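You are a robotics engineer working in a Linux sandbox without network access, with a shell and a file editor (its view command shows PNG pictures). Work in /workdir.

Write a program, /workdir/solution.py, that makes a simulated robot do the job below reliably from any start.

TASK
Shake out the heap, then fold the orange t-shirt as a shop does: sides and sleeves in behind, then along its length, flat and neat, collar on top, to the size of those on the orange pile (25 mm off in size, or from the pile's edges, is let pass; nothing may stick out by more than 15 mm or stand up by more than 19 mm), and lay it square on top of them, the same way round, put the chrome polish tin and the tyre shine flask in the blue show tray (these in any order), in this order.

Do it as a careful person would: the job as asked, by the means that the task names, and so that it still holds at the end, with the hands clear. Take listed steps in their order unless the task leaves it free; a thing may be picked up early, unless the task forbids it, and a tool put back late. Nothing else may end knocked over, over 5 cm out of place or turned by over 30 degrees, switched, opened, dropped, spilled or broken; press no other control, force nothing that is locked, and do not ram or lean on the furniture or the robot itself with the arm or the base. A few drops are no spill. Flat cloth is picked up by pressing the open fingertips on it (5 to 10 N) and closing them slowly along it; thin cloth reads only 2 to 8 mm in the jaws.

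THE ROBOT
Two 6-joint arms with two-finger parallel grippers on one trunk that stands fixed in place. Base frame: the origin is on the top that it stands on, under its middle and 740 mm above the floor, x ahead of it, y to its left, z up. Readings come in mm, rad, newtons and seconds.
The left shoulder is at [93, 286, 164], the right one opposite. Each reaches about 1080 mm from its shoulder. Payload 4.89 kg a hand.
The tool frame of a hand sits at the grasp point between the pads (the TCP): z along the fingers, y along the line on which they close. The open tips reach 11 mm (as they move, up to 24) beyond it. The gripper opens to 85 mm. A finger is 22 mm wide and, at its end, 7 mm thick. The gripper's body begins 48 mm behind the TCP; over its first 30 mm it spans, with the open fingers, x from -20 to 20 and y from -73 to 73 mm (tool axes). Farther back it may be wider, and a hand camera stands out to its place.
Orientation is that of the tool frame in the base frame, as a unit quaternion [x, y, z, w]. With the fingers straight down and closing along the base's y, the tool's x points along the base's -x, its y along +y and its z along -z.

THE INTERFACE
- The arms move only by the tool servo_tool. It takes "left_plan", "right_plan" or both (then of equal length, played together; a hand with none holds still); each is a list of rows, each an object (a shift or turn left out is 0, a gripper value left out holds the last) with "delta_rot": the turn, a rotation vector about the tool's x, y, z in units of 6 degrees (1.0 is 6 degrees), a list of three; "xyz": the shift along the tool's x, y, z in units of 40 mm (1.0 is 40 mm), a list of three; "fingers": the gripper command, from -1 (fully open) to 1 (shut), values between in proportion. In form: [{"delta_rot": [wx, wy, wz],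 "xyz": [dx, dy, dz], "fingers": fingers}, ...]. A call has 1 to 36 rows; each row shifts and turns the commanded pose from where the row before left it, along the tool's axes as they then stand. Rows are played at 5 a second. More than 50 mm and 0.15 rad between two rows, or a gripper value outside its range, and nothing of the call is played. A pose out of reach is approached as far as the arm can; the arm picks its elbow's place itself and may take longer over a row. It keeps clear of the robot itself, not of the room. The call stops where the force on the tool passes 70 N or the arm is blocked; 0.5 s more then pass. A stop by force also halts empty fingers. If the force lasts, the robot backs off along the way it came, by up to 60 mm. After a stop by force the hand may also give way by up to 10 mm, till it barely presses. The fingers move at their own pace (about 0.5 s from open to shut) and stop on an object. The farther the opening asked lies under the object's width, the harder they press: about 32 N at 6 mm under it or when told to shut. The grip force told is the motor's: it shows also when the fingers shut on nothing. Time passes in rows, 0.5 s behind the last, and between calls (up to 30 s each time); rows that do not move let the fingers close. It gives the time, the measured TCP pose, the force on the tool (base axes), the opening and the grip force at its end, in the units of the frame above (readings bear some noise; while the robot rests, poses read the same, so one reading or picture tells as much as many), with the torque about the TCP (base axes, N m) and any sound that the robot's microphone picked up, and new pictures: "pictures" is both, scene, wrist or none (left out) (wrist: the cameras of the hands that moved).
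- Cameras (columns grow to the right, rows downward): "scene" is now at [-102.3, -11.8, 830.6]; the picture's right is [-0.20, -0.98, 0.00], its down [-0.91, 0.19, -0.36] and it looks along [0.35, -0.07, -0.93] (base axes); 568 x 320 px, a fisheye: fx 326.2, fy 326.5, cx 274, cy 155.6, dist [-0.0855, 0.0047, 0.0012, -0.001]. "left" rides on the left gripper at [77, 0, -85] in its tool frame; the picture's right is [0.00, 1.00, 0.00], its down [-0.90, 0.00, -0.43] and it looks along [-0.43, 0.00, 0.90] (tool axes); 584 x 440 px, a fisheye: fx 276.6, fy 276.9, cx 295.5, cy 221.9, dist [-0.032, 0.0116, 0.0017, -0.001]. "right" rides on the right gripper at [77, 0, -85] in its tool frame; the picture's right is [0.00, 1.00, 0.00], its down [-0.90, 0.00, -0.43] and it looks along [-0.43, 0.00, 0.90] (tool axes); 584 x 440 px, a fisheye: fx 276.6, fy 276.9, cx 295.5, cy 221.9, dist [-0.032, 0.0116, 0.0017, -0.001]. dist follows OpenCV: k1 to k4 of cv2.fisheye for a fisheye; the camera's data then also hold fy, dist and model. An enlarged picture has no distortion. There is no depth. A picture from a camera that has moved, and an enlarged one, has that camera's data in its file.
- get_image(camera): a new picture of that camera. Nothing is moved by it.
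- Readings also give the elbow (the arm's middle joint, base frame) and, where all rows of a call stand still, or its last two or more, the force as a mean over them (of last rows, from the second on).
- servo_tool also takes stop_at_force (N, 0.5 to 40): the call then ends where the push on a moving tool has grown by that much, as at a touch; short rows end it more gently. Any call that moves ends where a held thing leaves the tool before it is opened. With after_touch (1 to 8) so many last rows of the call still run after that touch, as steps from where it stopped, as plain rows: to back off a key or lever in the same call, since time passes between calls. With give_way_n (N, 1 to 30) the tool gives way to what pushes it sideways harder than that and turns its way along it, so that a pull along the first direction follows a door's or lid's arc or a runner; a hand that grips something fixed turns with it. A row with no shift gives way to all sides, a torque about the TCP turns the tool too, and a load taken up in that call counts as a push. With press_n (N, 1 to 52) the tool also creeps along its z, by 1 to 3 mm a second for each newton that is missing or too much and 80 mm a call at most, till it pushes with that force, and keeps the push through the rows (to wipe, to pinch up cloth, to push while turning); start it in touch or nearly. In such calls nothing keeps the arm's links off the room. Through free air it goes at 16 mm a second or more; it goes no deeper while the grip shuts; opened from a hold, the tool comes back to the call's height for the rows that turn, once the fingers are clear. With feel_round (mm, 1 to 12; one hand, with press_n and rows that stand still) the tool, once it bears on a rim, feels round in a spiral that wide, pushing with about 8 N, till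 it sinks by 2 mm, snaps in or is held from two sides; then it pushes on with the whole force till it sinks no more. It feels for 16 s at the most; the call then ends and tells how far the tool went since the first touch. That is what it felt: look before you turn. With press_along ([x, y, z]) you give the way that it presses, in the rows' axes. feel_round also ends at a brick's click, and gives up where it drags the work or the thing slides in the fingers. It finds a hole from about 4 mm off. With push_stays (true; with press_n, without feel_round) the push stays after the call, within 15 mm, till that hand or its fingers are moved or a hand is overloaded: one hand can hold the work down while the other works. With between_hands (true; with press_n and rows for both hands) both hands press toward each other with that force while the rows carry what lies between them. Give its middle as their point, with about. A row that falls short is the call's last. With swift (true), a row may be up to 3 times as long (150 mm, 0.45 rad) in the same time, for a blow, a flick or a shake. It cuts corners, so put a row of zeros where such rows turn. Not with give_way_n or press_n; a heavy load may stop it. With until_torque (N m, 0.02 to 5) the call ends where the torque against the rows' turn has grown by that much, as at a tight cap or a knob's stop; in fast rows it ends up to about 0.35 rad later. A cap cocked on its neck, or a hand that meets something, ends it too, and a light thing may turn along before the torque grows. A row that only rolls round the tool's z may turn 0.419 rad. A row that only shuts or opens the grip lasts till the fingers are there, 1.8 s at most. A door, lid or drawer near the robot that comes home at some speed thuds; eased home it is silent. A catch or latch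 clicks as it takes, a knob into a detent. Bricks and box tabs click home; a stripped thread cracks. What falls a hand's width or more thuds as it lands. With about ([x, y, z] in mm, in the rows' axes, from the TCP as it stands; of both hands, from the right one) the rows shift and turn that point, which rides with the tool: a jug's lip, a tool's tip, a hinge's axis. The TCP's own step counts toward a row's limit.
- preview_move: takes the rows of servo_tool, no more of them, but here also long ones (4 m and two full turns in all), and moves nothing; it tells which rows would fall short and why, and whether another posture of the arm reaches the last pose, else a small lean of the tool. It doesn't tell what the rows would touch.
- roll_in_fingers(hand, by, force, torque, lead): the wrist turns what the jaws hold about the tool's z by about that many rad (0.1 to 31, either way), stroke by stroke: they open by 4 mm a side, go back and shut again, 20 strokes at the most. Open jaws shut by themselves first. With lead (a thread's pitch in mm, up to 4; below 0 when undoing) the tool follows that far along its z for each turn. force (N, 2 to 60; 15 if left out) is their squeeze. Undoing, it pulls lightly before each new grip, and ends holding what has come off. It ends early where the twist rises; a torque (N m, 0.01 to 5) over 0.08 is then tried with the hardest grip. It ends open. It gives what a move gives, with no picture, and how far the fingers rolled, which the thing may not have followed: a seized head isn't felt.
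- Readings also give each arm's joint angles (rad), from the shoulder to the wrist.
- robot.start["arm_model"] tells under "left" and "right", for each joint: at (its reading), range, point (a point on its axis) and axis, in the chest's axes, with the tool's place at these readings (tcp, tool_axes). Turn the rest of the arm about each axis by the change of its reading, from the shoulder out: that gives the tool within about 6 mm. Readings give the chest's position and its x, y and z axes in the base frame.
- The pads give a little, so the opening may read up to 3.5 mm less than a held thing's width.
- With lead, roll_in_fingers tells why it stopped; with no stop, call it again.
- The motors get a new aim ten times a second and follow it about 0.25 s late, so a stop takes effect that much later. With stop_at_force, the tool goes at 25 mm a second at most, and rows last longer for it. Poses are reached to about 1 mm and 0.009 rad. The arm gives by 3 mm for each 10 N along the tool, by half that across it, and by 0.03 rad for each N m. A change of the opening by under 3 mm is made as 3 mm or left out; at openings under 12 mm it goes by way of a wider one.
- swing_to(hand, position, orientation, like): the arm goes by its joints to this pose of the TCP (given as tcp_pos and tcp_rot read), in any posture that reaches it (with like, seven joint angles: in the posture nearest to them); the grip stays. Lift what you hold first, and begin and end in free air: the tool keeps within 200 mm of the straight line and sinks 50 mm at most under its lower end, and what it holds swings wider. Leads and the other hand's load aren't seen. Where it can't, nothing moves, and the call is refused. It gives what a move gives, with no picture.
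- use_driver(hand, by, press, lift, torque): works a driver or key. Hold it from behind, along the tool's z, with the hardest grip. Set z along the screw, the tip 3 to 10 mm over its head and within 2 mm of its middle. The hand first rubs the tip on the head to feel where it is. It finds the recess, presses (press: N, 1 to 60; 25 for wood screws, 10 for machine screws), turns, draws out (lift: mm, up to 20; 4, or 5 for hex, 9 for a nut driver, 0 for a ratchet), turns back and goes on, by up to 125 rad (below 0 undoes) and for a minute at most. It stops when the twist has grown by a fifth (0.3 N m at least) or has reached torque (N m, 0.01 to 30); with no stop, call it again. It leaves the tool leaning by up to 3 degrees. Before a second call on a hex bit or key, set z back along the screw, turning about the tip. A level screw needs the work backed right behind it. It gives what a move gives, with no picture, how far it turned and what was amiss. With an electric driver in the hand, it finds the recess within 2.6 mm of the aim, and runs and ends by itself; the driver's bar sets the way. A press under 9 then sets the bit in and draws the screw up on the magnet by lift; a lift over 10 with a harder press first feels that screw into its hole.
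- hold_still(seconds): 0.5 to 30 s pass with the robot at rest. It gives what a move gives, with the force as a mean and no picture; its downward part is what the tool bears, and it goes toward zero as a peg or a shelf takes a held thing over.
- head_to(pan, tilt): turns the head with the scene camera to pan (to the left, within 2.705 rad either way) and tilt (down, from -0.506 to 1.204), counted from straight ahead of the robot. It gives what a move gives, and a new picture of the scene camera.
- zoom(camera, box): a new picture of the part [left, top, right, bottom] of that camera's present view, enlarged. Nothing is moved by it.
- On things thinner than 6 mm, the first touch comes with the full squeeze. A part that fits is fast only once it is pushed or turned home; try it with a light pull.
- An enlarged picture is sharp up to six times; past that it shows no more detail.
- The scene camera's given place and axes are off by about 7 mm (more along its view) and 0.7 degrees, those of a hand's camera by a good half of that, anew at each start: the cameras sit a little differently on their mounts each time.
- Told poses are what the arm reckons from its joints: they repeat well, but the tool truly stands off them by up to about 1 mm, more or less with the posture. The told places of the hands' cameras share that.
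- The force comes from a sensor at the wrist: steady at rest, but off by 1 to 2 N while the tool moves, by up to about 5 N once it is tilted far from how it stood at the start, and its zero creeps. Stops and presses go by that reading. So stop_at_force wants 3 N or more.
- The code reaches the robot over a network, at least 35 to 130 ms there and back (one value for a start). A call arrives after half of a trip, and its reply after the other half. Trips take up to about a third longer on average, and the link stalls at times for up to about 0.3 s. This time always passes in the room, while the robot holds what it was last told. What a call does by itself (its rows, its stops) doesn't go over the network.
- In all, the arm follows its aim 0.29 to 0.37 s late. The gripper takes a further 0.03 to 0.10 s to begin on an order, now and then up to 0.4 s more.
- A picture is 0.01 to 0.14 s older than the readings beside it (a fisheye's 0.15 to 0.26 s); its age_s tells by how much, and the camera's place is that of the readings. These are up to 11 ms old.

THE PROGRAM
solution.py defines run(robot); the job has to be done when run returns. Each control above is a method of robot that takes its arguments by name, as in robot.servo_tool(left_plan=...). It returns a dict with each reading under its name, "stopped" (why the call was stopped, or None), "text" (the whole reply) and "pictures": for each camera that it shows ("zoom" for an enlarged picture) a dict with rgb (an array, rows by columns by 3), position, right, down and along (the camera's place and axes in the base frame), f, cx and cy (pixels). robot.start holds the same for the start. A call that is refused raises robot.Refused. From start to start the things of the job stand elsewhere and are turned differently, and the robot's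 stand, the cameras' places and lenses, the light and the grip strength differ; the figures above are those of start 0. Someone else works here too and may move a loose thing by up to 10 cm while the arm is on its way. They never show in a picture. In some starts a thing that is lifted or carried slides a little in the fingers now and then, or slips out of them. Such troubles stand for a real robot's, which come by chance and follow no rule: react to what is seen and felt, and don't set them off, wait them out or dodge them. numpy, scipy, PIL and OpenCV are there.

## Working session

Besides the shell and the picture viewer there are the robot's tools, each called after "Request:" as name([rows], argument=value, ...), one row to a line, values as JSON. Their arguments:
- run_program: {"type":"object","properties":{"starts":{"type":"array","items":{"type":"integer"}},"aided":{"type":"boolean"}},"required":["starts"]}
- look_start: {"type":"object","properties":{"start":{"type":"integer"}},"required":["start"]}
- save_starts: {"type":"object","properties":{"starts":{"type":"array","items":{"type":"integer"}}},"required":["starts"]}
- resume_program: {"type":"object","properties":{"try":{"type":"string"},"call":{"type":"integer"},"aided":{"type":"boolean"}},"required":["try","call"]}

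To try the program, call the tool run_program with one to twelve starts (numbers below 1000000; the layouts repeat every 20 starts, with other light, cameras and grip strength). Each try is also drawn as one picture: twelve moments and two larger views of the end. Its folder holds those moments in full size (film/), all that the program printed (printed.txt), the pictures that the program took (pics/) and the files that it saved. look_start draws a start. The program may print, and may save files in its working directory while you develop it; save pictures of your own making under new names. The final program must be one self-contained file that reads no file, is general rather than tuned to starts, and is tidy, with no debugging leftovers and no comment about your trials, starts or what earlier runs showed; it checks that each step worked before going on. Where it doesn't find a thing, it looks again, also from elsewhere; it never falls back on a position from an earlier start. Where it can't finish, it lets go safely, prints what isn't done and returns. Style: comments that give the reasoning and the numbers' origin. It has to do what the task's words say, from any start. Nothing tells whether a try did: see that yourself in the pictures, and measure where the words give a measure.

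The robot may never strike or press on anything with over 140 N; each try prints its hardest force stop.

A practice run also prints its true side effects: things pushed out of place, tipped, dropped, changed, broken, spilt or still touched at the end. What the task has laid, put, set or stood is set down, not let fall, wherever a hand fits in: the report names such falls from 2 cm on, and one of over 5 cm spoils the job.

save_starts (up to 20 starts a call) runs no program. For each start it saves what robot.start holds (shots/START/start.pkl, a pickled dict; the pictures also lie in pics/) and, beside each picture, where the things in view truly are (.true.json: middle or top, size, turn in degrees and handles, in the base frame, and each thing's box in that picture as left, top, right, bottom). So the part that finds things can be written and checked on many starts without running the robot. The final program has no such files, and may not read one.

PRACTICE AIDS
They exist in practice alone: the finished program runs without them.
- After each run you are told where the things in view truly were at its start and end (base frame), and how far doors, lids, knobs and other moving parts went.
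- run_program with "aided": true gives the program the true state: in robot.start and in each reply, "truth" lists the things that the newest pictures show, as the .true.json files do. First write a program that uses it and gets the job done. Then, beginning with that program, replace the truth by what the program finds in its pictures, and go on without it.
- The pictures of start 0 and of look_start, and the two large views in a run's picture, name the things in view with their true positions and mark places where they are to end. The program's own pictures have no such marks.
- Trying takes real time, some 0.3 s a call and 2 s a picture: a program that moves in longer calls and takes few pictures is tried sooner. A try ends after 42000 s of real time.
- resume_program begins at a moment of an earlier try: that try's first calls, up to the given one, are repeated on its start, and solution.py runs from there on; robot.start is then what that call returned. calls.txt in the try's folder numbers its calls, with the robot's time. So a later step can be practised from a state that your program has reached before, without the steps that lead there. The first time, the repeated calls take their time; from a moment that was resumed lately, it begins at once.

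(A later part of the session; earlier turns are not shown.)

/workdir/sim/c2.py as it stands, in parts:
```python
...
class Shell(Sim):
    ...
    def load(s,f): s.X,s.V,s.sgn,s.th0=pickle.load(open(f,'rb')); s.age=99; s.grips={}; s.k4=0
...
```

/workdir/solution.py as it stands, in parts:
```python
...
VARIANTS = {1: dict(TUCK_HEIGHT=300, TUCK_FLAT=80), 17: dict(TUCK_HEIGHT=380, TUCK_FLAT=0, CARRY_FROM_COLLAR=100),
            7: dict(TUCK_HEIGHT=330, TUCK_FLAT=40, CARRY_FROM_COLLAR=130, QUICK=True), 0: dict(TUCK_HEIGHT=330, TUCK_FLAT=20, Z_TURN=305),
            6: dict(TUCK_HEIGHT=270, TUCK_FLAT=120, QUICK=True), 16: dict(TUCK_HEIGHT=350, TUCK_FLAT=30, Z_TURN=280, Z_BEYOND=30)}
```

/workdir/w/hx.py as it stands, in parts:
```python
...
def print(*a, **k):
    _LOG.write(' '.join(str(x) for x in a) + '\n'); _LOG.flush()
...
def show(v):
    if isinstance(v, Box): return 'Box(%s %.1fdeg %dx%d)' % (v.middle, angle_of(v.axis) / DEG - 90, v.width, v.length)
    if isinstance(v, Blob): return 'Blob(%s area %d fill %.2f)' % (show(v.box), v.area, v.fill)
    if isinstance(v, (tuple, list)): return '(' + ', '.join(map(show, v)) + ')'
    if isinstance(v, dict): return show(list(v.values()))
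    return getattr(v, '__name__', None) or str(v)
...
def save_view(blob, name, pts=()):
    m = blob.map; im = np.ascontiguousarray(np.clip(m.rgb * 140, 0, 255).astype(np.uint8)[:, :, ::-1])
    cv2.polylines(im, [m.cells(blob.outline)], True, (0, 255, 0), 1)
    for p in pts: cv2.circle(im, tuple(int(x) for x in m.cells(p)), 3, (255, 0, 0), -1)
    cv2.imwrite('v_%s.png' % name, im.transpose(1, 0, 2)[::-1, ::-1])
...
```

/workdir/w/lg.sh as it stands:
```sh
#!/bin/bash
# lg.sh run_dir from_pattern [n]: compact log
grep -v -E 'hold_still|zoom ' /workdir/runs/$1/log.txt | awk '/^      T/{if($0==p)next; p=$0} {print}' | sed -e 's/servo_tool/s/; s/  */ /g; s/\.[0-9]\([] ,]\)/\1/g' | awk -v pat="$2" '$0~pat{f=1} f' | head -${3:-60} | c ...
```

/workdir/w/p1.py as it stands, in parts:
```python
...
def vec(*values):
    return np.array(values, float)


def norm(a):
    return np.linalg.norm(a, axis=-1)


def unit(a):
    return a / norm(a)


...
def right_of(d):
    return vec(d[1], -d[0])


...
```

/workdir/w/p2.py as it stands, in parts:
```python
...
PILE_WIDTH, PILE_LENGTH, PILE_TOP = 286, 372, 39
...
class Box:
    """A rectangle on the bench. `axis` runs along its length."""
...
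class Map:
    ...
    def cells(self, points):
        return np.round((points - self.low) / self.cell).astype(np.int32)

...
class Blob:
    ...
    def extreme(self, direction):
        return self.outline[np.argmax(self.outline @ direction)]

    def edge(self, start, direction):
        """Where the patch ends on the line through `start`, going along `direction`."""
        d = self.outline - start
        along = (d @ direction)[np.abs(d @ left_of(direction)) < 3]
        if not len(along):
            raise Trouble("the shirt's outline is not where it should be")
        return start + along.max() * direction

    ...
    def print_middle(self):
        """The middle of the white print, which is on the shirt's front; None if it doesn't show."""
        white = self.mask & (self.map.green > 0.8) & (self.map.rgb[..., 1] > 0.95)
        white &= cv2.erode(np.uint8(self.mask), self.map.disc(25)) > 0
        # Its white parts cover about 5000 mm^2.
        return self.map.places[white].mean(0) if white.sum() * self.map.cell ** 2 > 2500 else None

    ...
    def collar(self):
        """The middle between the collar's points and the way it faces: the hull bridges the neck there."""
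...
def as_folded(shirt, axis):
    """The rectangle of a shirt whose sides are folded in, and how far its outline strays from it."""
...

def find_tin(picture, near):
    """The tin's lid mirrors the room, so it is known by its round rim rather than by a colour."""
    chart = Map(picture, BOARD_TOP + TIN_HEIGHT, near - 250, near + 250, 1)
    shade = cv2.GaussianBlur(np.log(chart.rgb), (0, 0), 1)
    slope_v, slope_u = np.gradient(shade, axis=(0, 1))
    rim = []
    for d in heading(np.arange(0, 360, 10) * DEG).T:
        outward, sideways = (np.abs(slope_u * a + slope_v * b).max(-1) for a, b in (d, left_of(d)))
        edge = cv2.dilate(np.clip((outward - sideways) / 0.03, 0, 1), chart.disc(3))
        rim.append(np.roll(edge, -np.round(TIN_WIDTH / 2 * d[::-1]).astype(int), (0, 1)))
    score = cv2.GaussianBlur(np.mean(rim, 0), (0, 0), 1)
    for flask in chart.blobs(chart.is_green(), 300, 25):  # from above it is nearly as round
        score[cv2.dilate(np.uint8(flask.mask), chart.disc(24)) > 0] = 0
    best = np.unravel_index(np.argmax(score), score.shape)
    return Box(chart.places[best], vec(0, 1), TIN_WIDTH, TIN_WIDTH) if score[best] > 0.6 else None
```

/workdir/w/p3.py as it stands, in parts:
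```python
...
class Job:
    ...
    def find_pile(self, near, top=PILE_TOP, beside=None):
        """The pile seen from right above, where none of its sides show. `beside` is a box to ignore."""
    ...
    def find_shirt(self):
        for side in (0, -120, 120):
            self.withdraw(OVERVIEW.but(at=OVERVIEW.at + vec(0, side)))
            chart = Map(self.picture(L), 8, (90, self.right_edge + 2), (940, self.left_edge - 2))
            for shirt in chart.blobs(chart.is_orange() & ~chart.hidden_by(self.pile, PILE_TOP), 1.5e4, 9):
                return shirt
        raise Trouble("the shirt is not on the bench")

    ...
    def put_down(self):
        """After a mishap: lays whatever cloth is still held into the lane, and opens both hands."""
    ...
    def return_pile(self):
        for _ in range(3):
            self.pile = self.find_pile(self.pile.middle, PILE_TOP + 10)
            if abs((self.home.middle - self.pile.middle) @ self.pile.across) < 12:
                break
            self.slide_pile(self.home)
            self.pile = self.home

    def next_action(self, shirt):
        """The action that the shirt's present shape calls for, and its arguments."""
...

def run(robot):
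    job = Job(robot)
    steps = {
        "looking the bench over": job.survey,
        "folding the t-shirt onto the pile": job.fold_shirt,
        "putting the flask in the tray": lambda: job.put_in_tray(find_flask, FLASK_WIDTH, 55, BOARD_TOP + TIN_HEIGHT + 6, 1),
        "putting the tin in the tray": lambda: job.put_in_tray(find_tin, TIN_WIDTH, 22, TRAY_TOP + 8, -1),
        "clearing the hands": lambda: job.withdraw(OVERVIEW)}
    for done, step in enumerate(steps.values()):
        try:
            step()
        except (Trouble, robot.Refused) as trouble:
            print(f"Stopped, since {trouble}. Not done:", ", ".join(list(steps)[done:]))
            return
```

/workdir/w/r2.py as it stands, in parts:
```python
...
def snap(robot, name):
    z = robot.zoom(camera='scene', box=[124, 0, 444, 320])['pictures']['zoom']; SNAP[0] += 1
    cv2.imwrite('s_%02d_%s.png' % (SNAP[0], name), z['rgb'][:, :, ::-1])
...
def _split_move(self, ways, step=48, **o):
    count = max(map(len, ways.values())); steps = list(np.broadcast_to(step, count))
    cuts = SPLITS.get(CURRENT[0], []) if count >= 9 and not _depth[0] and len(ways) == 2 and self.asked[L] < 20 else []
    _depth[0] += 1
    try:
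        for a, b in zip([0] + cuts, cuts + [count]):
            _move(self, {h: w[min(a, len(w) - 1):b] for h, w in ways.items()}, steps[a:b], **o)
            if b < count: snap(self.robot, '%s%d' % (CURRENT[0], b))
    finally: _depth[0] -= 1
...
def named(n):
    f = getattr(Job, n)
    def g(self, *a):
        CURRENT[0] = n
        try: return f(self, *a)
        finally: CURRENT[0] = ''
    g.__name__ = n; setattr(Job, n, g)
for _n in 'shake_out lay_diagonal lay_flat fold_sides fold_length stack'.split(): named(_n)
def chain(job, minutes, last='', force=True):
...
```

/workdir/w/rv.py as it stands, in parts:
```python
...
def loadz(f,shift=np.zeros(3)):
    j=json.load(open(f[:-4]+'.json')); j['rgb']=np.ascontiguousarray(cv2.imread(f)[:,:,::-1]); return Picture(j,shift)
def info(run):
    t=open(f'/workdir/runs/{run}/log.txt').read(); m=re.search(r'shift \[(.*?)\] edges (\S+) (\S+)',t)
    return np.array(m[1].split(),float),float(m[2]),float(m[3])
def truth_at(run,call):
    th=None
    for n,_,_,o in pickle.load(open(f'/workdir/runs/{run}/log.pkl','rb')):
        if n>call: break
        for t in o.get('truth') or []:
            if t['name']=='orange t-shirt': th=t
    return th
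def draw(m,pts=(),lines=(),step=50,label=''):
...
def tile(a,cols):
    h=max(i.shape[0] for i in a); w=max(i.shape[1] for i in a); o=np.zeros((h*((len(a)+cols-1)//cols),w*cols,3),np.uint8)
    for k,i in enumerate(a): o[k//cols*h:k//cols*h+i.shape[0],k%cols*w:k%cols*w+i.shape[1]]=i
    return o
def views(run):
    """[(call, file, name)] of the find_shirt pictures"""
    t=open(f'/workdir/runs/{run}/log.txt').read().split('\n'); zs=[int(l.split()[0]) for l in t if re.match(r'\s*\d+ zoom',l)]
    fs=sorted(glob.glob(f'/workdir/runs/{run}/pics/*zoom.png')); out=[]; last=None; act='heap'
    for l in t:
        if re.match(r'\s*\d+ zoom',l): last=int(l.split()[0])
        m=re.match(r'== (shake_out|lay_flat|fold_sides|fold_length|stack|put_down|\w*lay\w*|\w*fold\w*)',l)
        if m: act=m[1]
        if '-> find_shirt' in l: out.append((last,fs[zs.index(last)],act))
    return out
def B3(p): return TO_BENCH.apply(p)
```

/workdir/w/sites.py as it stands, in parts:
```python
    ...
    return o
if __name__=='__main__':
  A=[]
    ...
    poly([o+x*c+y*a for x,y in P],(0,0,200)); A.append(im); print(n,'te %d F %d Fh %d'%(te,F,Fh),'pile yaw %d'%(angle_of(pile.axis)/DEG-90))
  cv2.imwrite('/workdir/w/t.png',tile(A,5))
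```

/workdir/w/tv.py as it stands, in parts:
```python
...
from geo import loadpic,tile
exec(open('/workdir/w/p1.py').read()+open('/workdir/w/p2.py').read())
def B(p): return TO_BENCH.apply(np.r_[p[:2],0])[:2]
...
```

```bash
cd /workdir && python3 w/dry.py 0 3 17 18 1 && grep -E 'START|IKFAIL|JUMP|TROUBLE|-> far_fold|== slide|== stack' /tmp/dry/log.txt | cut -c1-150 | uniq
python3 - <<'E'
s=open('/workdir/w/r2.py').read()
a=s.index("for _n in 'shake_out"); b=s.index("def run(robot)")
s=s[:a]+'''for _n in 'shake_out lay_diagonal lay_face_down fold_side fold_hem turn_packet stack'.split(): named(_n)
def chain(job, minutes, last='', force=True):
    robot = job.robot
    for k in range(14):
        shirt = job.find_shirt(); save_view(shirt, '%02d_%s' % (k, last)); snap(robot, 'after_' + last)
        if time.time() - robot.t0 > minutes * 60: job.notes.append('TIME'); return
        try:
            action, *args = job.next_action(shirt); name = action.__name__; collar = shirt.collar()
            print('print', shirt.print_middle(), 'collar', collar, 'chosen', name)
            guess = vec(0, -1) if last == 'turn_packet' else vec(0, 1)
            axis = collar[1] if collar else max(shirt.box.axis, -shirt.box.axis, shirt.box.across, -shirt.box.across, key=lambda d: d @ guess)
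            box = None
            if shirt.fill > 0.7: box, ragged = as_folded(shirt, axis); print('as_folded', show(box), ragged)
            if force and shirt.print_middle() is None:
                if last == 'lay_face_down' and name != 'fold_side' and shirt.area > 190000:
                    top = collar[0] if collar else shirt.extreme(vec(0, 1))
                    fold = np.array([shirt.edge(top - y * guess, vec(1, 0)) for y in np.linspace(70, 570, 9)]); a = unit(fold[:4].mean(0) - fold[5:].mean(0)); c = right_of(a)
                    action, args = job.fold_side, (shirt, fold.mean(0), a, shirt.extreme(-c + 0.1 * a), shirt.extreme(-c - 1.5 * a)); print('FORCED', fold)
                if last in ('fold_side', 'fold_hem') and name not in ('fold_hem', 'turn_packet') and box and box.length > 540 and box.width < 360:
                    action, args = job.fold_hem, (shirt, box); print('FORCED')
                if last in ('fold_hem', 'turn_packet') and name not in ('turn_packet', 'stack') and box and box.length < 460:
                    action, args = job.stack if box.axis[1] < -0.95 else job.turn_packet, (box,); print('FORCED')
            if action.__name__ in ('shake_out', 'lay_face_down') and time.time() - robot.t0 > LATE * 60: job.notes.append('LATE'); return
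            last = action.__name__; job.notes.append(last); action(*args)
            if last == 'stack':
                snap(robot, 'stacked'); job.find_pile(job.pile.middle, PILE_TOP + 15); save_view(job.pile_seen, 'pile0'); job.return_pile(); save_view(job.pile_seen, 'pile'); snap(robot, 'returned'); return True
        except Trouble as e:
            print('!!! TROUBLE', e); job.notes.append(str(e)[:50]); snap(robot, 'trouble'); job.put_down(); last = 'trouble'
'''+s[b:]
s=s.replace("if count >= 9 and not","if count >= 8 and not")
open('/workdir/w/r2.py','w').write(s)
E
cat > w/v11.py <<'E'
REHEARSE = range(20); MINUTES = 64; LATE = 42; VARIANTS = {}
E
cat w/p1.py w/p2.py w/p3.py w/hx.py w/r1.py w/r2.py w/v11.py > solution.py && python3 -c "import ast;ast.parse(open('solution.py').read())"
```

```text
START 0
  -> far_fold_site ([ 680. -445.], [0. 1.])
== slide_shirt ([0. 1.], ([542.  -38.5], [542.   2.]), (0, 0)) min 0.0
== slide_shirt ([0. 1.], ([ 542.  -204.5], [ 486. -240.], [ 486. -240.], [ 486. -240.], [ 486. -240.], [ 486. -240.], [ 486. -240.], [ 486. -240.], [ 
== stack (Box([ 486. -230.] -175.0deg 282x370)) min 0.0
== slide_pile (Box([825.1  18.8] 10.2deg 286x372)) min 0.0
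== slide_pile (Box([850.  21.] 0.0deg 286x372)) min 0.0
START 3
  -> far_fold_site ([ 730. -405.], [0. 1.])
   JUMP left 3 [ 0.3  0.1 -0.2 -0.1  0.   0.7]
  -> far_fold_site ([ 730. -405.], [0. 1.])
== slide_shirt ([0. 1.], ([592.    1.5], [592.  52.]), (0, 0)) min 0.0
== slide_shirt ([0. 1.], ([ 592.  -154.5], [ 565. -155.], [ 565. -155.], [ 565. -155.], [ 565. -155.], [ 565. -155.], [ 565. -155.], [ 565. -155.], [ 
== stack (Box([ 565. -180.] -175.0deg 282x370)) min 0.0
== slide_pile (Box([827.1  54.4] 16.6deg 286x372)) min 0.0
== slide_pile (Box([941.  70.] -1.0deg 286x372)) min 0.0
START 17
  -> far_fold_site ([ 640. -475.], [-0.1  1. ])
== slide_shirt ([-0.1  1. ], ([474.  -79.1], [471.4 -42.4]), (0, 0)) min 0.0
== slide_shirt ([-0.1  1. ], ([ 485.6 -245.5], [ 468. -335.], [ 468. -335.], [ 468. -335.], [ 468. -335.], [ 468. -335.], [ 468. -335.], [ 468. -335.]
== stack (Box([ 468. -280.] -175.0deg 282x370)) min 0.0
START 18
  -> far_fold_site ([ 730. -435.], [-0.1  1. ])
== slide_shirt ([-0.1  1. ], ([536.8 -51.7], [535.  -38.7]), (0, 0)) min 0.0
== slide_shirt ([-0.1  1. ], ([ 562.9 -237.4], [ 565. -310.], [ 565. -310.], [ 565. -310.], [ 565. -310.], [ 565. -310.], [ 565. -310.], [ 565. -310.]
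== stack (Box([ 565. -280.] -175.0deg 282x370)) min 0.0
== slide_pile (Box([841.   -1.8] 13.6deg 286x372)) min 0.0
== slide_pile (Box([916.  -4.] -17.0deg 286x372)) min 0.0
START 1
  -> far_fold_site ([ 700. -455.], [0. 1.])
== slide_shirt ([0. 1.], ([ 562. -255.], [ 503. -250.], [ 503. -250.], [ 503. -250.], [ 503. -250.], [ 503. -250.], [ 503. -250.], [ 503. -250.], [ 50
== stack (Box([ 503. -280.] -175.0deg 282x370)) min 0.0
== slide_pile (Box([843.4 -15.4] 14.0deg 286x372)) min 0.0
== slide_pile (Box([921.   4.] 14.0deg 286x372)) min 0.0
```

Request:
run_program(starts=[0,3,17,18,6,16], aided=true)

```text
start 0: the program ran to its end; ended at 225 s after 127 calls; force stops 0; side effects: meet tee on the floor; picture: runs/011_start0/film.png
truly, at the start (base frame, mm): orange t-shirt middle [519.0, 262.0, 44.0], its own corners (two of the hem, then the upper outer ends) [[447.0, 323.0, 4.0], [540.0, 268.0, 2.0], [374.0, 230.0, 12.0], [513.0, 353.0, 1.0]], the middle of its top edge [574.0, 162.0, 5.0], 12% lying open; chrome polish tin middle [289.0, -126.0, 28.0], turned -173.0 degrees; meet tray top [196.0, 72.0, 4.0], turned 42.0 degrees; tyre shine flask middle [300.0, -215.0, 62.0], turned -173.0 degrees; folded orange t-shirt middle [586.0, 616.0, 29.0], turned 45.0 degrees; folded orange t-shirt middle [594.0, 616.0, 10.0], turned 42.0 degrees; polish board middle [295.0, -170.0, 5.0], turned -173.0 degrees
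truly, at the end (base frame, mm): orange t-shirt middle [-100.0, 1087.0, -712.0], its own corners (two of the hem, then the upper outer ends) [[-178.0, 1154.0, -738.0], [-203.0, 1150.0, -738.0], [50.0, 1049.0, -730.0], [-232.0, 1096.0, -739.0]], the middle of its top edge [-61.0, 1156.0, -678.0], 18% lying open; chrome polish tin middle [223.0, 46.0, 22.0], turned -173.0 degrees; meet tray top [196.0, 72.0, 4.0], turned 42.0 degrees; tyre shine flask middle [174.0, 101.0, 56.0], turned -138.0 degrees; polish board middle [295.0, -170.0, 5.0], turned -173.0 degrees
[]

start 3: the program ran to its end; ended at 229 s after 127 calls; force stops 0; side effects: meet tee on the floor; picture: runs/011_start3/film.png
truly, at the start (base frame, mm): orange t-shirt middle [519.0, 333.0, 44.0], its own corners (two of the hem, then the upper outer ends) [[447.0, 393.0, 4.0], [540.0, 338.0, 2.0], [374.0, 301.0, 12.0], [513.0, 424.0, 1.0]], the middle of its top edge [574.0, 233.0, 5.0], 12% lying open; chrome polish tin middle [368.0, 18.0, 28.0], turned 176.0 degrees; meet tray top [174.0, 84.0, 4.0], turned 45.0 degrees; tyre shine flask middle [362.0, -72.0, 62.0], turned 176.0 degrees; polish board middle [365.0, -27.0, 5.0], turned 176.0 degrees; folded orange t-shirt middle [616.0, 715.0, 29.0], turned 44.0 degrees; folded orange t-shirt middle [624.0, 715.0, 10.0], turned 41.0 degrees
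truly, at the end (base frame, mm): orange t-shirt middle [-12.0, 1025.0, -705.0], its own corners (two of the hem, then the upper outer ends) [[-106.0, 1107.0, -738.0], [-104.0, 1024.0, -712.0], [25.0, 1051.0, -738.0], [-132.0, 1032.0, -736.0]], the middle of its top edge [-3.0, 1110.0, -722.0], 14% lying open; chrome polish tin middle [197.0, 53.0, 22.0], turned 177.0 degrees; meet tray top [174.0, 84.0, 4.0], turned 45.0 degrees; tyre shine flask middle [139.0, 107.0, 56.0], turned -135.0 degrees
['a move was stopped: stopped in row 1 (left hand): the arm wa']

start 17: the program ran to its end; ended at 212 s after 117 calls; force stops 0; side effects: meet tee on the floor; picture: runs/011_start17/film.png
truly, at the start (base frame, mm): orange t-shirt middle [519.0, 191.0, 44.0], its own corners (two of the hem, then the upper outer ends) [[447.0, 252.0, 4.0], [540.0, 197.0, 2.0], [374.0, 159.0, 12.0], [513.0, 282.0, 1.0]], the middle of its top edge [574.0, 92.0, 5.0], 12% lying open; chrome polish tin middle [410.0, -127.0, 28.0], turned 136.0 degrees; meet tray top [188.0, -66.0, 4.0], turned 77.0 degrees; tyre shine flask middle [348.0, -193.0, 62.0], turned 136.0 degrees; polish board middle [379.0, -160.0, 5.0], turned 136.0 degrees
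truly, at the end (base frame, mm): orange t-shirt middle [-18.0, 1009.0, -714.0], its own corners (two of the hem, then the upper outer ends) [[-84.0, 1157.0, -738.0], [-126.0, 1063.0, -712.0], [143.0, 954.0, -739.0], [-174.0, 1051.0, -736.0]], the middle of its top edge [55.0, 1061.0, -699.0], 19% lying open; chrome polish tin middle [224.0, -74.0, 22.0], turned 137.0 degrees; meet tray top [188.0, -66.0, 4.0], turned 77.0 degrees; tyre shine flask middle [149.0, -56.0, 56.0], turned 77.0 degrees; polish board middle [379.0, -160.0, 5.0], turned 136.0 degrees
[]

start 18: the program ran to its end; ended at 221 s after 123 calls; force stops 0; side effects: meet tee on the floor; picture: runs/011_start18/film.png
truly, at the start (base frame, mm): orange t-shirt middle [570.0, 218.0, 44.0], its own corners (two of the hem, then the upper outer ends) [[642.0, 158.0, 4.0], [549.0, 213.0, 2.0], [715.0, 250.0, 12.0], [576.0, 128.0, 1.0]], the middle of its top edge [515.0, 318.0, 5.0], 12% lying open; chrome polish tin middle [434.0, -20.0, 28.0], turned 130.0 degrees; meet tray top [225.0, 40.0, 4.0], turned 72.0 degrees; tyre shine flask middle [365.0, -78.0, 62.0], turned 130.0 degrees; polish board middle [400.0, -49.0, 5.0], turned 130.0 degrees; folded orange t-shirt middle [650.0, 645.0, 29.0], turned 28.0 degrees; folded orange t-shirt middle [658.0, 643.0, 10.0], turned 26.0 degrees
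truly, at the end (base frame, mm): orange t-shirt middle [-71.0, 1025.0, -712.0], its own corners (two of the hem, then the upper outer ends) [[-244.0, 1169.0, -738.0], [-62.0, 1018.0, -736.0], [-70.0, 906.0, -725.0], [-67.0, 1062.0, -739.0]], the middle of its top edge [-45.0, 878.0, -732.0], 18% lying open; chrome polish tin middle [267.0, 24.0, 22.0], turned 130.0 degrees; meet tray top [228.0, 26.0, 4.0], turned 76.0 degrees; tyre shine flask middle [191.0, 42.0, 56.0], turned 77.0 degrees
[]

start 6: the program ran to its end; ended at 221 s after 122 calls; force stops 1, the hardest at 76 N; side effects: meet tee on the floor; picture: runs/011_start6/film.png
truly, at the start (base frame, mm): orange t-shirt middle [570.0, 218.0, 44.0], its own corners (two of the hem, then the upper outer ends) [[642.0, 158.0, 4.0], [549.0, 213.0, 2.0], [715.0, 250.0, 12.0], [576.0, 128.0, 1.0]], the middle of its top edge [515.0, 318.0, 5.0], 12% lying open; chrome polish tin middle [407.0, -196.0, 28.0], turned 41.0 degrees; meet tray top [224.0, 68.0, 4.0], turned 18.0 degrees; tyre shine flask middle [348.0, -128.0, 62.0], turned 41.0 degrees; polish board middle [378.0, -162.0, 5.0], turned 41.0 degrees
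truly, at the end (base frame, mm): orange t-shirt middle [-46.0, 990.0, -709.0], its own corners (two of the hem, then the upper outer ends) [[-195.0, 997.0, -738.0], [-31.0, 1073.0, -738.0], [1.0, 868.0, -739.0], [-65.0, 1111.0, -735.0]], the middle of its top edge [-6.0, 919.0, -731.0], 16% lying open; chrome polish tin middle [407.0, -196.0, 28.0], turned 41.0 degrees; meet tray top [224.0, 68.0, 4.0], turned 18.0 degrees; tyre shine flask middle [212.0, 102.0, 56.0], turned 18.0 degrees; polish board middle [378.0, -162.0, 5.0], turned 41.0 degrees
['a move was stopped: stopped in row 5 (right hand): the force']

start 16: the program ran to its end; ended at 213 s after 121 calls; force stops 0; side effects: meet tee on the floor; picture: runs/011_start16/film.png
truly, at the start (base frame, mm): orange t-shirt middle [535.0, 183.0, 44.0], its own corners (two of the hem, then the upper outer ends) [[606.0, 123.0, 4.0], [514.0, 178.0, 2.0], [680.0, 215.0, 12.0], [541.0, 92.0, 1.0]], the middle of its top edge [479.0, 283.0, 5.0], 12% lying open; chrome polish tin middle [286.0, -194.0, 28.0], turned -49.0 degrees; meet tray top [207.0, 24.0, 4.0], turned 82.0 degrees; tyre shine flask middle [354.0, -134.0, 62.0], turned -49.0 degrees; polish board middle [320.0, -164.0, 5.0], turned -49.0 degrees; folded orange t-shirt middle [619.0, 606.0, 29.0], turned 49.0 degrees
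truly, at the end (base frame, mm): orange t-shirt middle [-69.0, 1023.0, -708.0], its own corners (two of the hem, then the upper outer ends) [[-209.0, 1033.0, -738.0], [-67.0, 1076.0, -737.0], [-29.0, 894.0, -739.0], [-129.0, 1098.0, -739.0]], the middle of its top edge [-3.0, 939.0, -737.0], 15% lying open; chrome polish tin middle [286.0, -194.0, 28.0], turned -49.0 degrees; meet tray top [207.0, 24.0, 4.0], turned 82.0 degrees; tyre shine flask middle [171.0, 26.0, 56.0], turned -97.0 degrees; polish board middle [320.0, -164.0, 5.0], turned -49.0 degrees
['it is nowhere in view']
```

```bash
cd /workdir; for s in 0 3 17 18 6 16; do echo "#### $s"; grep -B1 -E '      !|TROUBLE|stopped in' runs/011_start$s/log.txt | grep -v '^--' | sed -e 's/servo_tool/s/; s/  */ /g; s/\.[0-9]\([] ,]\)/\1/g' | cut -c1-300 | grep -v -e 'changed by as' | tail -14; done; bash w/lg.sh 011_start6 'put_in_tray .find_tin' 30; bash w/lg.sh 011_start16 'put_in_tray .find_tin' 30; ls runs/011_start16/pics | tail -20
```

```text
#### 0
 17 s 20 wall 61 t=28 | L [651 55 775] y0 l27 w6 g12 F[-0 -0 -2] 
 ! left hand out of reach, approached as far as the arm can: row 9 (row 9: joint 3 at its end (1 is at the shoulder); short by 24 mm and 0.035 rad)
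 62 s 17 wall 4 t=140 | L [931 101 48] y-84 l26 w24 g0 F[ 0 0 -1] | R [698 81 48] y94 l35 w24 g0 F[ 0 1 -0] 
 ! right hand out of reach, approached as far as the arm can: row 13 (row 13: the arm would meet the other arm; short by 5 mm and 0.035 rad)
 64 s 9 wall 0 t=142 | L [948 102 189] y-85 l12 w84 g0 F[ 0 -0 0. ] | R [676. 78 171] y93 l33 w85 g0 F[ 0 1 -1] 
 ! right hand out of reach, approached as far as the arm can: row 1 (row 1: the arm would meet the other arm; short by 18 mm and 0.017 rad)
 94 s 14 wall 4 t=181 | R [194 -53. 99] y86 l0 w44 g21 F[-0 0 -0] 
118 s 8 wall 2 t=212 | R [ 189 -128. 50] y86 l0 w51 g18 F[-0 0 -0] 
#### 3
 ! right hand out of reach, approached as far as the arm can: row 2 (row 2: the arm would meet the other arm; short by 22 mm and 0.017 rad)
 43 s 3 wall 1 t=91 | L [688 -84. 37] y179 l29 w34 g0 F[-1 -0 1. ] | R [496 -90 50] y0 l29 w34 g0 F[-0 0 -1] 
 ! left hand out of reach, approached as far as the arm can: row 1 (row 1: the arm would meet the other arm; short by 4 mm and 0 rad)
 ! right hand out of reach, approached as far as the arm can: row 1 (row 1: the arm would meet the other arm; short by 14 mm and 0.017 rad)
 44 s 2 wall 0 t=92 | L [687 -76 43. ] y179 l30 w34 g0 F[-1 -0 1. ] | R [495 -81 51] y0 l29 w34 g0 F[-0 0 -0] 
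 ! left hand out of reach, approached as far as the arm can: row 1 (row 1: the arm would meet the other arm; short by 21 mm and 0 rad)
 ! right hand out of reach, approached as far as the arm can: row 1 (row 1: the arm would meet the other arm; short by 22 mm and 0.017 rad)
 45 s 2 wall 0 t=93 | L [687 -76 42] y179 l29 w34 g0 F[-1 -0 0] | R [495 -82 51] y0 l29 w34 g0 F[-0 0 -0] stopped in row 1 (left hand): the arm was blocked (arm near the other arm); the commanded pose is now the measured one
 ! left hand out of reach, approached as far as the arm can: row 1 (row 1: the arm would meet the other arm; short by 25 mm and 0 rad)
!!! TROUBLE fold_hem a move was stopped: stopped in row 1 (left hand): the arm was blocked (arm near the other arm); the commanded pose is now the measured one
 46 s 11 wall 1 t=94 | L [687 -73 126] y179 l30 w85 g0 F[-1 -0 0] | R [495 -82 190] y0 l29 w85 g0 F[-0 1. -2] 
 ! left hand out of reach, approached as far as the arm can: row 1 (row 1: the arm would meet the other arm; short by 64 mm and 0 rad)
 94 s 12 wall 4 t=183 | R [174 -27 98] y89 l0 w44 g28 F[-0 0 -0] 
118 s 7 wall 2 t=216 | R [ 177. -102 51] y90 l0 w50 g20 F[-0 -0 -1] 
#### 17
 17 s 20 wall 100 t=24 | L [650 71 775] y0 l27 w6 g19 F[ 0 0 -1] 
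 ! left hand out of reach, approached as far as the arm can: row 10 (row 10: joint 3 at its end (1 is at the shoulder); short by 122 mm and 0.209 rad)
 57 s 19 wall 3 t=129 | L [933 4 90] y-90 l35 w0 g25 F[ 0 -0 1] | R [704 5 108] y77 l36 w0 g25 F[-0 1. 0] 
 ! right hand out of reach, approached as far as the arm can: row 8 (row 8: the arm would meet the other arm; short by 31 mm and 0.052 rad)
 58 s 11 wall 1 t=131 | L [935 20. 69] y-93 l29 w0 g26 F[-0 -0 0] | R [705 24 87] y79 l31 w0 g25 F[-0 1 0] 
 ! right hand out of reach, approached as far as the arm can: row 2 (row 2: the arm would meet the other arm; short by 12 mm and 0.052 rad)
 59 s 9 wall 1 t=133 | L [936 34 46] y-96 l27 w14 g0 F[ 0 -0 0] | R [707 48 61. ] y82 l34 w14 g0 F[-1. 1 1] 
 ! right hand out of reach, approached as far as the arm can: row 3 (row 3: the arm would meet the other arm; short by 15 mm and 0.087 rad)
 60 s 6 wall 1 t=134 | L [941 35 48] y-95 l25 w24 g0 F[-1 0 0] | R [707 50. 60. ] y82 l34 w24 g0 F[-0 1 0] 
 ! right hand out of reach, approached as far as the arm can: row 1 (row 1: the arm would meet the other arm; short by 14 mm and 0.052 rad)
 62 s 9 wall 0 t=137 | L [958 32 190] y-96 l12 w85 g0 F[-0 0 0. ] | R [684 61 144] y82 l33 w85 g0 F[-0 1 1] 
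 ! right hand out of reach, approached as far as the arm can: row 1 (row 1: the arm would meet the other arm; short by 46 mm and 0.052 rad)
 84 s 10 wall 3 t=166 | R [ 63 -141 98] y-58 l0 w44 g19 F[ 0 0 -1] 
108 s 8 wall 3 t=199 | R [ 102 -206 50] y122 l0 w50 g17 F[ 0 -0 -0] 
#### 18
 17 s 19 wall 100 t=24 | L [645 72 778] y0 l27 w6 g29 F[-0 -0 -0] 
 ! left hand out of reach, approached as far as the arm can: row 9 (row 9: joint 3 at its end (1 is at the shoulder); short by 122 mm and 0.209 rad)
 63 s 9 wall 1 t=138 | L [952 100 189] y-84 l12 w85 g0 F[ 0. 0 -0] | R [679 75 177] y94 l35 w84 g0 F[0 1 2. ] 
 ! right hand out of reach, approached as far as the arm can: row 1 (row 1: the arm would meet the other arm; short by 14 mm and 0.017 rad)
 90 s 9 wall 3 t=176 | R [ 167 -109 98] y-58 l0 w44 g24 F[ 0 0 -0] 
114 s 7 wall 2 t=208 | R [ 206 -174 51] y121 l0 w51 g19 F[ 0 -0 -1] 
#### 6
 17 s 19 wall 91 t=25 | L [648 90 773] y0 l26 w5 g31 F[-0 0 -1] 
 ! left hand out of reach, approached as far as the arm can: row 9 (row 9: joint 3 at its end (1 is at the shoulder); short by 109 mm and 0.192 rad)
 82 s 11 wall 5 t=171 | R [222. -79 97] y-116 l0 w44 g20 F[-0 -0 -0] 
 -> locate Box([268 -81] 0.0deg 52x52)
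121 s 5 wall 2 t=217 | R [267 -80. 106] y63 l0 w85 g0 F[ 0 -0 3] stopped in row 5 (right hand): the force on the tool passed its limit at 76 N (the readings are from after the stop); the commanded pose is now the measured one
!!! TROUBLE g a move was stopped: stopped in row 5 (right hand): the force on the tool passed its limit at 76 N (the readings are from after the stop); the commanded pose is now the measured one
#### 16
 17 s 20 wall 101 t=24 | L [647 73 777. ] y0 l27 w6 g22 F[-2 0 -1] 
 ! left hand out of reach, approached as far as the arm can: row 10 (row 10: joint 3 at its end (1 is at the shoulder); short by 120 mm and 0.209 rad)
 82 s 11 wall 4 t=164 | R [ 138 -101 98] y-52 l0 w44 g17 F[ 0 0 -1] 
120 zoom 0 wall 0 
!!! TROUBLE g it is nowhere in view
== put_in_tray (find_tin, 52, 22, 38, -1) min 8.2
== locate (find_tray, [ 183 -241], 260) min 8.2
 91 s 3 wall 1 t=183 | R [ 237 -186 259] y44 l0 w85 g0 F[-0 0. 0] 
 94 s 3 wall 0 t=186 | R [258 -59 258] y44 l0 w85 g0 F[-0 -0 -0] 
 -> locate Box([ 205 -113] -26.6deg 130x171)
== locate (find_tin, [ 183 -241], 170) min 8.3
 97 s 3 wall 1 t=188 | R [ 237 -187 169] y44 l0 w85 g0 F[ 0 -0. 0. ] 
100 s 3 wall 2 t=192 | R [317 -37 169] y45 l0 w85 g0 F[-0 0. 0] 
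103 s 2 wall 2 t=196 | R [258 -5 169] y44 l0 w85 g0 F[ 0 -0 0. ] 
106 s 3 wall 2 t=201 | R [ 256 -131 170] y44 l0 w85 g0 F[0. 0 0. ] 
109 s 3 wall 1 t=204 | R [280 2 169] y45 l0 w85 g0 F[ 0 0 -0] 
112 s 2 wall 1 t=207 | R [275 -31 169] y44 l0 w85 g0 F[-0 0 -0] 
115 s 2 wall 1 t=210 | R [277 -19 169] y44 l0 w85 g0 F[-0 -0 -0] 
118 s 2 wall 1 t=213 | R [317 -26 170] y45 l0 w85 g0 F[-0 0 0] 
 -> locate Box([268 -81] 0.0deg 52x52)
121 s 5 wall 2 t=217 | R [267 -80. 106] y63 l0 w85 g0 F[ 0 -0 3] stopped in row 5 (right hand): the force on the tool passed its limit at 76 N (the readings are from after the stop); the commanded pose is now the measured one
!!! TROUBLE g a move was stopped: stopped in row 5 (right hand): the force on the tool passed its limit at 76 N (the readings are from after the stop); the commanded pose is now the measured one
122 s 7 wall 2 t=220 | L [ 460 -130 619] y0 l0 w84 g0 F[-0 0. -0] | R [ 58 -480 388] y45 l0 w85 g0 F[ 0 -0 -0] 
shift [4. 0 0. ] edges -496 321 things_end 297 lane 553 Box([953. -10] 0.0deg 286x372)
 truth polish board Box([ 152 -381] -4.0deg 100x170) max u 209
 truth tyre shine flask Box([222. -77] -27.0deg 44x30) max u 248
 truth chrome polish tin Box([ 149 -426] -4.0deg 52x52) max u 177
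 truth folded orange t-shirt Box([946 -8] 1.0deg 286x372) max u 1092
 truth white washing tub Box([ 953 -361] 2.0deg 290x220) max u 1103
 truth blue show tray Box([ 206 -110] -27.0deg 130x170) max u 303
== put_in_tray (find_tin, 52, 22, 38, -1) min 8.2
== locate (find_tray, [ 146 -229], 260) min 8.2
 91 s 3 wall 1 t=176 | R [ 200 -174 259] y45 l0 w85 g0 F[ 0 -0 -0] 
 94 s 2 wall 1 t=178 | R [215 -76 259] y45 l0 w85 g0 F[0 0 0] 
 -> locate Box([ 161 -132] 37.7deg 134x173)
== locate (find_tin, [ 146 -229], 170) min 8.3
 97 s 3 wall 1 t=181 | R [ 201 -174 170] y45 l0 w85 g0 F[0 0 0] 
100 s 3 wall 1 t=184 | R [188 -7 169] y45 l0 w85 g0 F[ 0 1. -0] 
103 s 2 wall 1 t=187 | R [191 -63 169] y45 l0 w85 g0 F[ 0 0 -0] 
106 s 3 wall 1 t=191 | R [ 81. 17 169] y44 l0 w85 g0 F[0 0 0] 
109 s 3 wall 2 t=195 | R [206 -2 170] y45 l0 w85 g0 F[ 0 0 -0] 
112 s 3 wall 2 t=200 | R [ 64 17 170] y45 l0 w85 g0 F[ 0 0 -0] 
115 s 3 wall 2 t=204 | R [167 -80 169] y45 l0 w85 g0 F[0 0 0] 
118 s 2 wall 1 t=207 | R [199 -35 170] y45 l0 w85 g0 F[0 0 0] 
!!! TROUBLE g it is nowhere in view
121 s 7 wall 3 t=212 | L [ 460 -131 619] y0 l0 w85 g0 F[-0 0 0] | R [ 62. -480 389] y45 l0 w85 g0 F[0 0 0. ] 
shift [-6. 0. 0.] edges -495 319 things_end 261 lane 485 Box([865 -13. ] 4.1deg 286x372)
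 truth folded orange t-shirt Box([861 -11] 6.0deg 286x372) max u 1023
 truth polish board Box([ 110 -342] 86.0deg 100x170) max u 199
 truth tyre shine flask Box([ 139 -102] 38.0deg 44x30) max u 166
 truth chrome polish tin Box([ 65 -339] 86.0deg 52x52) max u 93
 truth white washing tub Box([ 926 -363] 2.0deg 290x220) max u 1075
 truth blue show tray Box([ 163 -129] 37.0deg 130x170) max u 266
116_zoom.json
116_zoom.png
119_zoom.json
119_zoom.png
122_zoom.json
122_zoom.png
126_zoom.json
126_zoom.png
129_zoom.json
129_zoom.png
132_zoom.json
132_zoom.png
136_zoom.json
136_zoom.png
139_zoom.json
139_zoom.png
142_zoom.json
142_zoom.png
146_zoom.json
146_zoom.png
```

```bash
cd /workdir && cat > w/tt.py <<'E'
exec(open('/workdir/w/rv.py').read())
src=open('/workdir/w/p2.py').read(); src=src[src.index('def find_tin'):].replace('    return Box(chart.places[best]','    global LAST; LAST=(chart,score,best)\n    return Box(chart.places[best]'); exec(src)
def tinviews(run):
    t=open(f'/workdir/runs/{run}/log.txt').read().split('\n'); fs=sorted(glob.glob(f'/workdir/runs/{run}/pics/*zoom.png')); k=0; cur=''; out=[]
    for l in t:
        if l.startswith('== '): cur=l
        if re.match(r'\s*\d+ zoom',l):
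            if 'locate (find_tin' in cur: out.append((int(l.split()[0]),fs[k]))
            k+=1
    return out
def truth(run,call,name):
    th=None
    for n,_,_,o in pickle.load(open(f'/workdir/runs/{run}/log.pkl','rb')):
        if n>call: break
        for t in o.get('truth') or []:
            if t['name']==name: th=t
    return B3(th['centre'])[:2] if th else None
if __name__=='__main__':
  A=[]
  for s in (0,3,17,18,6,16):
    run=f'011_start{s}'
    for call,f in tinviews(run):
        p=loadz(f); near=p.position[:2]; find_tin(p,near); ch,sc,b=LAST; tr=truth(run,call,'chrome polish tin'); c=ch.cells(tr)
        ok=min(c)>5 and max(c)<495; st=sc[c[1]-5:c[1]+6,c[0]-5:c[0]+6].max() if ok else 0
        print(s,call,'z %d'%p.position[2],'best %.2f'%sc[b],'err %d'%norm(ch.places[b]-tr),'true score %.2f'%st)
        if (s in(6,16) and len(A)<12) : A.append(cv2.resize(draw(ch,[(ch.places[b],(0,0,255))],step=1000,label='%d %.2f'%(s,sc[b])),None,fx=.7,fy=.7))
  cv2.imwrite('/workdir/w/t.png',tile(A,4))
E
python3 w/tt.py; bash w/lg.sh 011_start18 '== fold_side' 6; bash w/lg.sh 011_start6 '== stack' 16;  bash w/lg.sh 011_start17 '== stack' 16
```

```text
0 111 z 264 best 0.99 err 2 true score 0.99
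0 114 z 264 best 0.99 err 3 true score 0.99
0 126 z 264 best 0.99 err 2 true score 0.99
3 111 z 265 best 1.00 err 6 true score 1.00
3 114 z 265 best 1.00 err 6 true score 0.99
3 126 z 264 best 1.00 err 5 true score 1.00
17 101 z 264 best 0.99 err 6 true score 0.99
17 104 z 264 best 0.99 err 5 true score 0.99
17 116 z 265 best 0.99 err 5 true score 0.99
18 107 z 264 best 0.98 err 5 true score 0.98
18 110 z 265 best 0.99 err 5 true score 0.99
18 122 z 264 best 1.00 err 4 true score 1.00
6 99 z 264 best 0.77 err 353 true score 0.00
6 102 z 265 best 0.79 err 369 true score 0.00
6 105 z 265 best 0.68 err 373 true score 0.00
6 108 z 266 best 0.82 err 383 true score 0.03
6 111 z 264 best 0.74 err 348 true score 0.00
6 114 z 264 best 0.74 err 358 true score 0.00
6 117 z 265 best 0.69 err 244 true score 0.00
6 120 z 265 best 0.71 err 365 true score 0.00
16 99 z 265 best 0.81 err 285 true score 0.28
16 102 z 264 best 0.76 err 233 true score 0.00
16 105 z 264 best 0.81 err 304 true score 0.00
16 108 z 264 best 0.73 err 204 true score 0.00
16 111 z 265 best 0.78 err 308 true score 0.00
16 114 z 265 best 0.73 err 209 true score 0.00
16 117 z 264 best 0.87 err 260 true score 0.00
16 120 z 265 best 0.76 err 308 true score 0.00
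== fold_side (<<run_path>.Shape object at 0x7f2d5b2be270>, [ 688 -140], [-0 1. ], [171 -21], [ 361 -489]) min 5.9
 26 s 6 wall 1 t=50 | L [188 -21 57] y-81 l0 w45 g0 F[ 0. 0 -0] | R [ 371 -476 54] y97 l0 w45 g0 F[-0 0 0] 
 27 s 2 wall 1 t=52 | L [188 -25 1] y-82 l0 w45 g0 F[ 0 -0. 1. ] | R [ 373 -476 1] y98 l0 w45 g0 F[-0 -0 0] 
 28 s 5 wall 3 t=54 | L [189 -24 -0] y-82 l0 w0 g33 F[-0 0 3] | R [ 373 -476 0] y97 l0 w0 g32 F[-1 0 4] 
 29 s 16 wall 4 t=58 | L [548 26 67] y-81 l24 w34 g0 F[-1 -0 -0] | R [ 496 -457 66] y98 l24 w34 g0 F[-0 -0 -2] 
 30 s 7 wall 2 t=61 | L [ 462. -131 620. ] y0 l0 w85 g0 F[ 0 0 -0] | R [ 61 -480 392] y44 l0 w85 g0 F[-0 0. 0] 
== stack (Box([ 525. -281] -175.0deg 282x370)) min 6.8
== find_pile ([953. -10]) min 6.8
 43 s 6 wall 1 t=101 | L [969 -7 439] y0 l0 w84 g0 F[ 0 0 -0] | R [ 59 -479 390] y44 l0 w85 g0 F[ 0 -0. -0] 
 -> find_pile Box([953. -10] 0.0deg 286x372)
== slide_pile (Box([843 -20] 11.2deg 286x372)) min 6.8
 46 s 5 wall 1 t=104 | L [1129 17. 80] y0 l0 w84 g0 F[-0 -0 -0] 
 47 s 20 wall 5 t=108 | L [1013 42 89] y10 l0 w84 g0 F[-0. -0 0] 
== find_pile ([843 -20]) min 6.9
 48 s 4 wall 1 t=110 | L [861 -21 440] y0 l0 w84 g0 F[ 0 -0 -0] | R [ 59 -480 390] y44 l0 w85 g0 F[ 0 -0 0] 
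 -> find_pile Box([844 -24] 14.0deg 286x372)
 51 s 8 wall 2 t=113 | L [ 666 -344 61] y95 l12 w58 g0 F[ 0 -0 -0] | R [ 394 -370 60. ] y-84 l12 w58 g0 F[-0. -0 0] 
 52 s 2 wall 0 t=114 | L [ 667 -345 6] y94 l12 w58 g0 F[-0 0 3] | R [ 396. -368 7] y-85 l12 w58 g0 F[-0 0 3] 
 53 s 6 wall 2 t=117 | L [ 646. -347 4] y94 l27 w0 g33 F[ 0 -0 0] | R [ 417 -367 4] y-85 l27 w0 g35 F[-0 -0 0] 
 54 s 36 wall 9 t=125 | L [ 993 -151 336] y-72 l8 w0 g33 F[-0. -0 -1] | R [ 771 -206 335] y104 l56 w0 g35 F[-1 -1. -0] 
 55 s 19 wall 5 t=130 | L [956 82 93] y-75 l12 w58 g0 F[ 0 -0 -0] | R [692 16 100] y103 l27 w57 g0 F[-0 -0 0] 
== return_pile () min 7.3
== stack (Box([ 471. -280.] -175.0deg 282x370)) min 6.9
== find_pile ([815. -28]) min 6.9
 50 s 6 wall 1 t=111 | L [832 -29 439] y0 l0 w85 g0 F[-0 0 0] | R [ 59 -479 390] y45 l0 w85 g0 F[0 0 0] 
 -> find_pile Box([814 -28] -6.1deg 286x372)
 53 s 8 wall 1 t=114 | L [ 613 -342 59] y95 l12 w58 g0 F[-0 -0 0] | R [ 340 -368 59] y-85 l11 w58 g0 F[0. 0 1. ] 
 54 s 2 wall 1 t=115 | L [ 613 -343 7] y94 l12 w58 g0 F[-0 0 2. ] | R [ 340 -367 7] y-85 l12 w58 g1 F[-1. 0 5] 
 55 s 6 wall 2 t=118 | L [ 591 -345 4] y95 l27 w0 g25 F[-0 0 0] | R [ 363 -366 4] y-84 l27 w0 g25 F[-0 0 1] 
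 56 s 36 wall 9 t=127 | L [ 911 -200. 315] y-89 l12 w0 g25 F[-0 0 0] | R [ 685 -174 313] y77 l37 w0 g25 F[-0 1 1. ] 
 57 s 19 wall 3 t=129 | L [933 4 90] y-90 l35 w0 g25 F[ 0 -0 1] | R [704 5 108] y77 l36 w0 g25 F[-0 1. 0] 
 ! right hand out of reach, approached as far as the arm can: row 8 (row 8: the arm would meet the other arm; short by 31 mm and 0.052 rad)
 58 s 11 wall 1 t=131 | L [935 20. 69] y-93 l29 w0 g26 F[-0 -0 0] | R [705 24 87] y79 l31 w0 g25 F[-0 1 0] 
 ! right hand out of reach, approached as far as the arm can: row 2 (row 2: the arm would meet the other arm; short by 12 mm and 0.052 rad)
 59 s 9 wall 1 t=133 | L [936 34 46] y-96 l27 w14 g0 F[ 0 -0 0] | R [707 48 61. ] y82 l34 w14 g0 F[-1. 1 1] 
 ! right hand out of reach, approached as far as the arm can: row 3 (row 3: the arm would meet the other arm; short by 15 mm and 0.087 rad)
 60 s 6 wall 1 t=134 | L [941 35 48] y-95 l25 w24 g0 F[-1 0 0] | R [707 50. 60. ] y82 l34 w24 g0 F[-0 1 0] 
 ! right hand out of reach, approached as far as the arm can: row 1 (row 1: the arm would meet the other arm; short by 14 mm and 0.052 rad)
```

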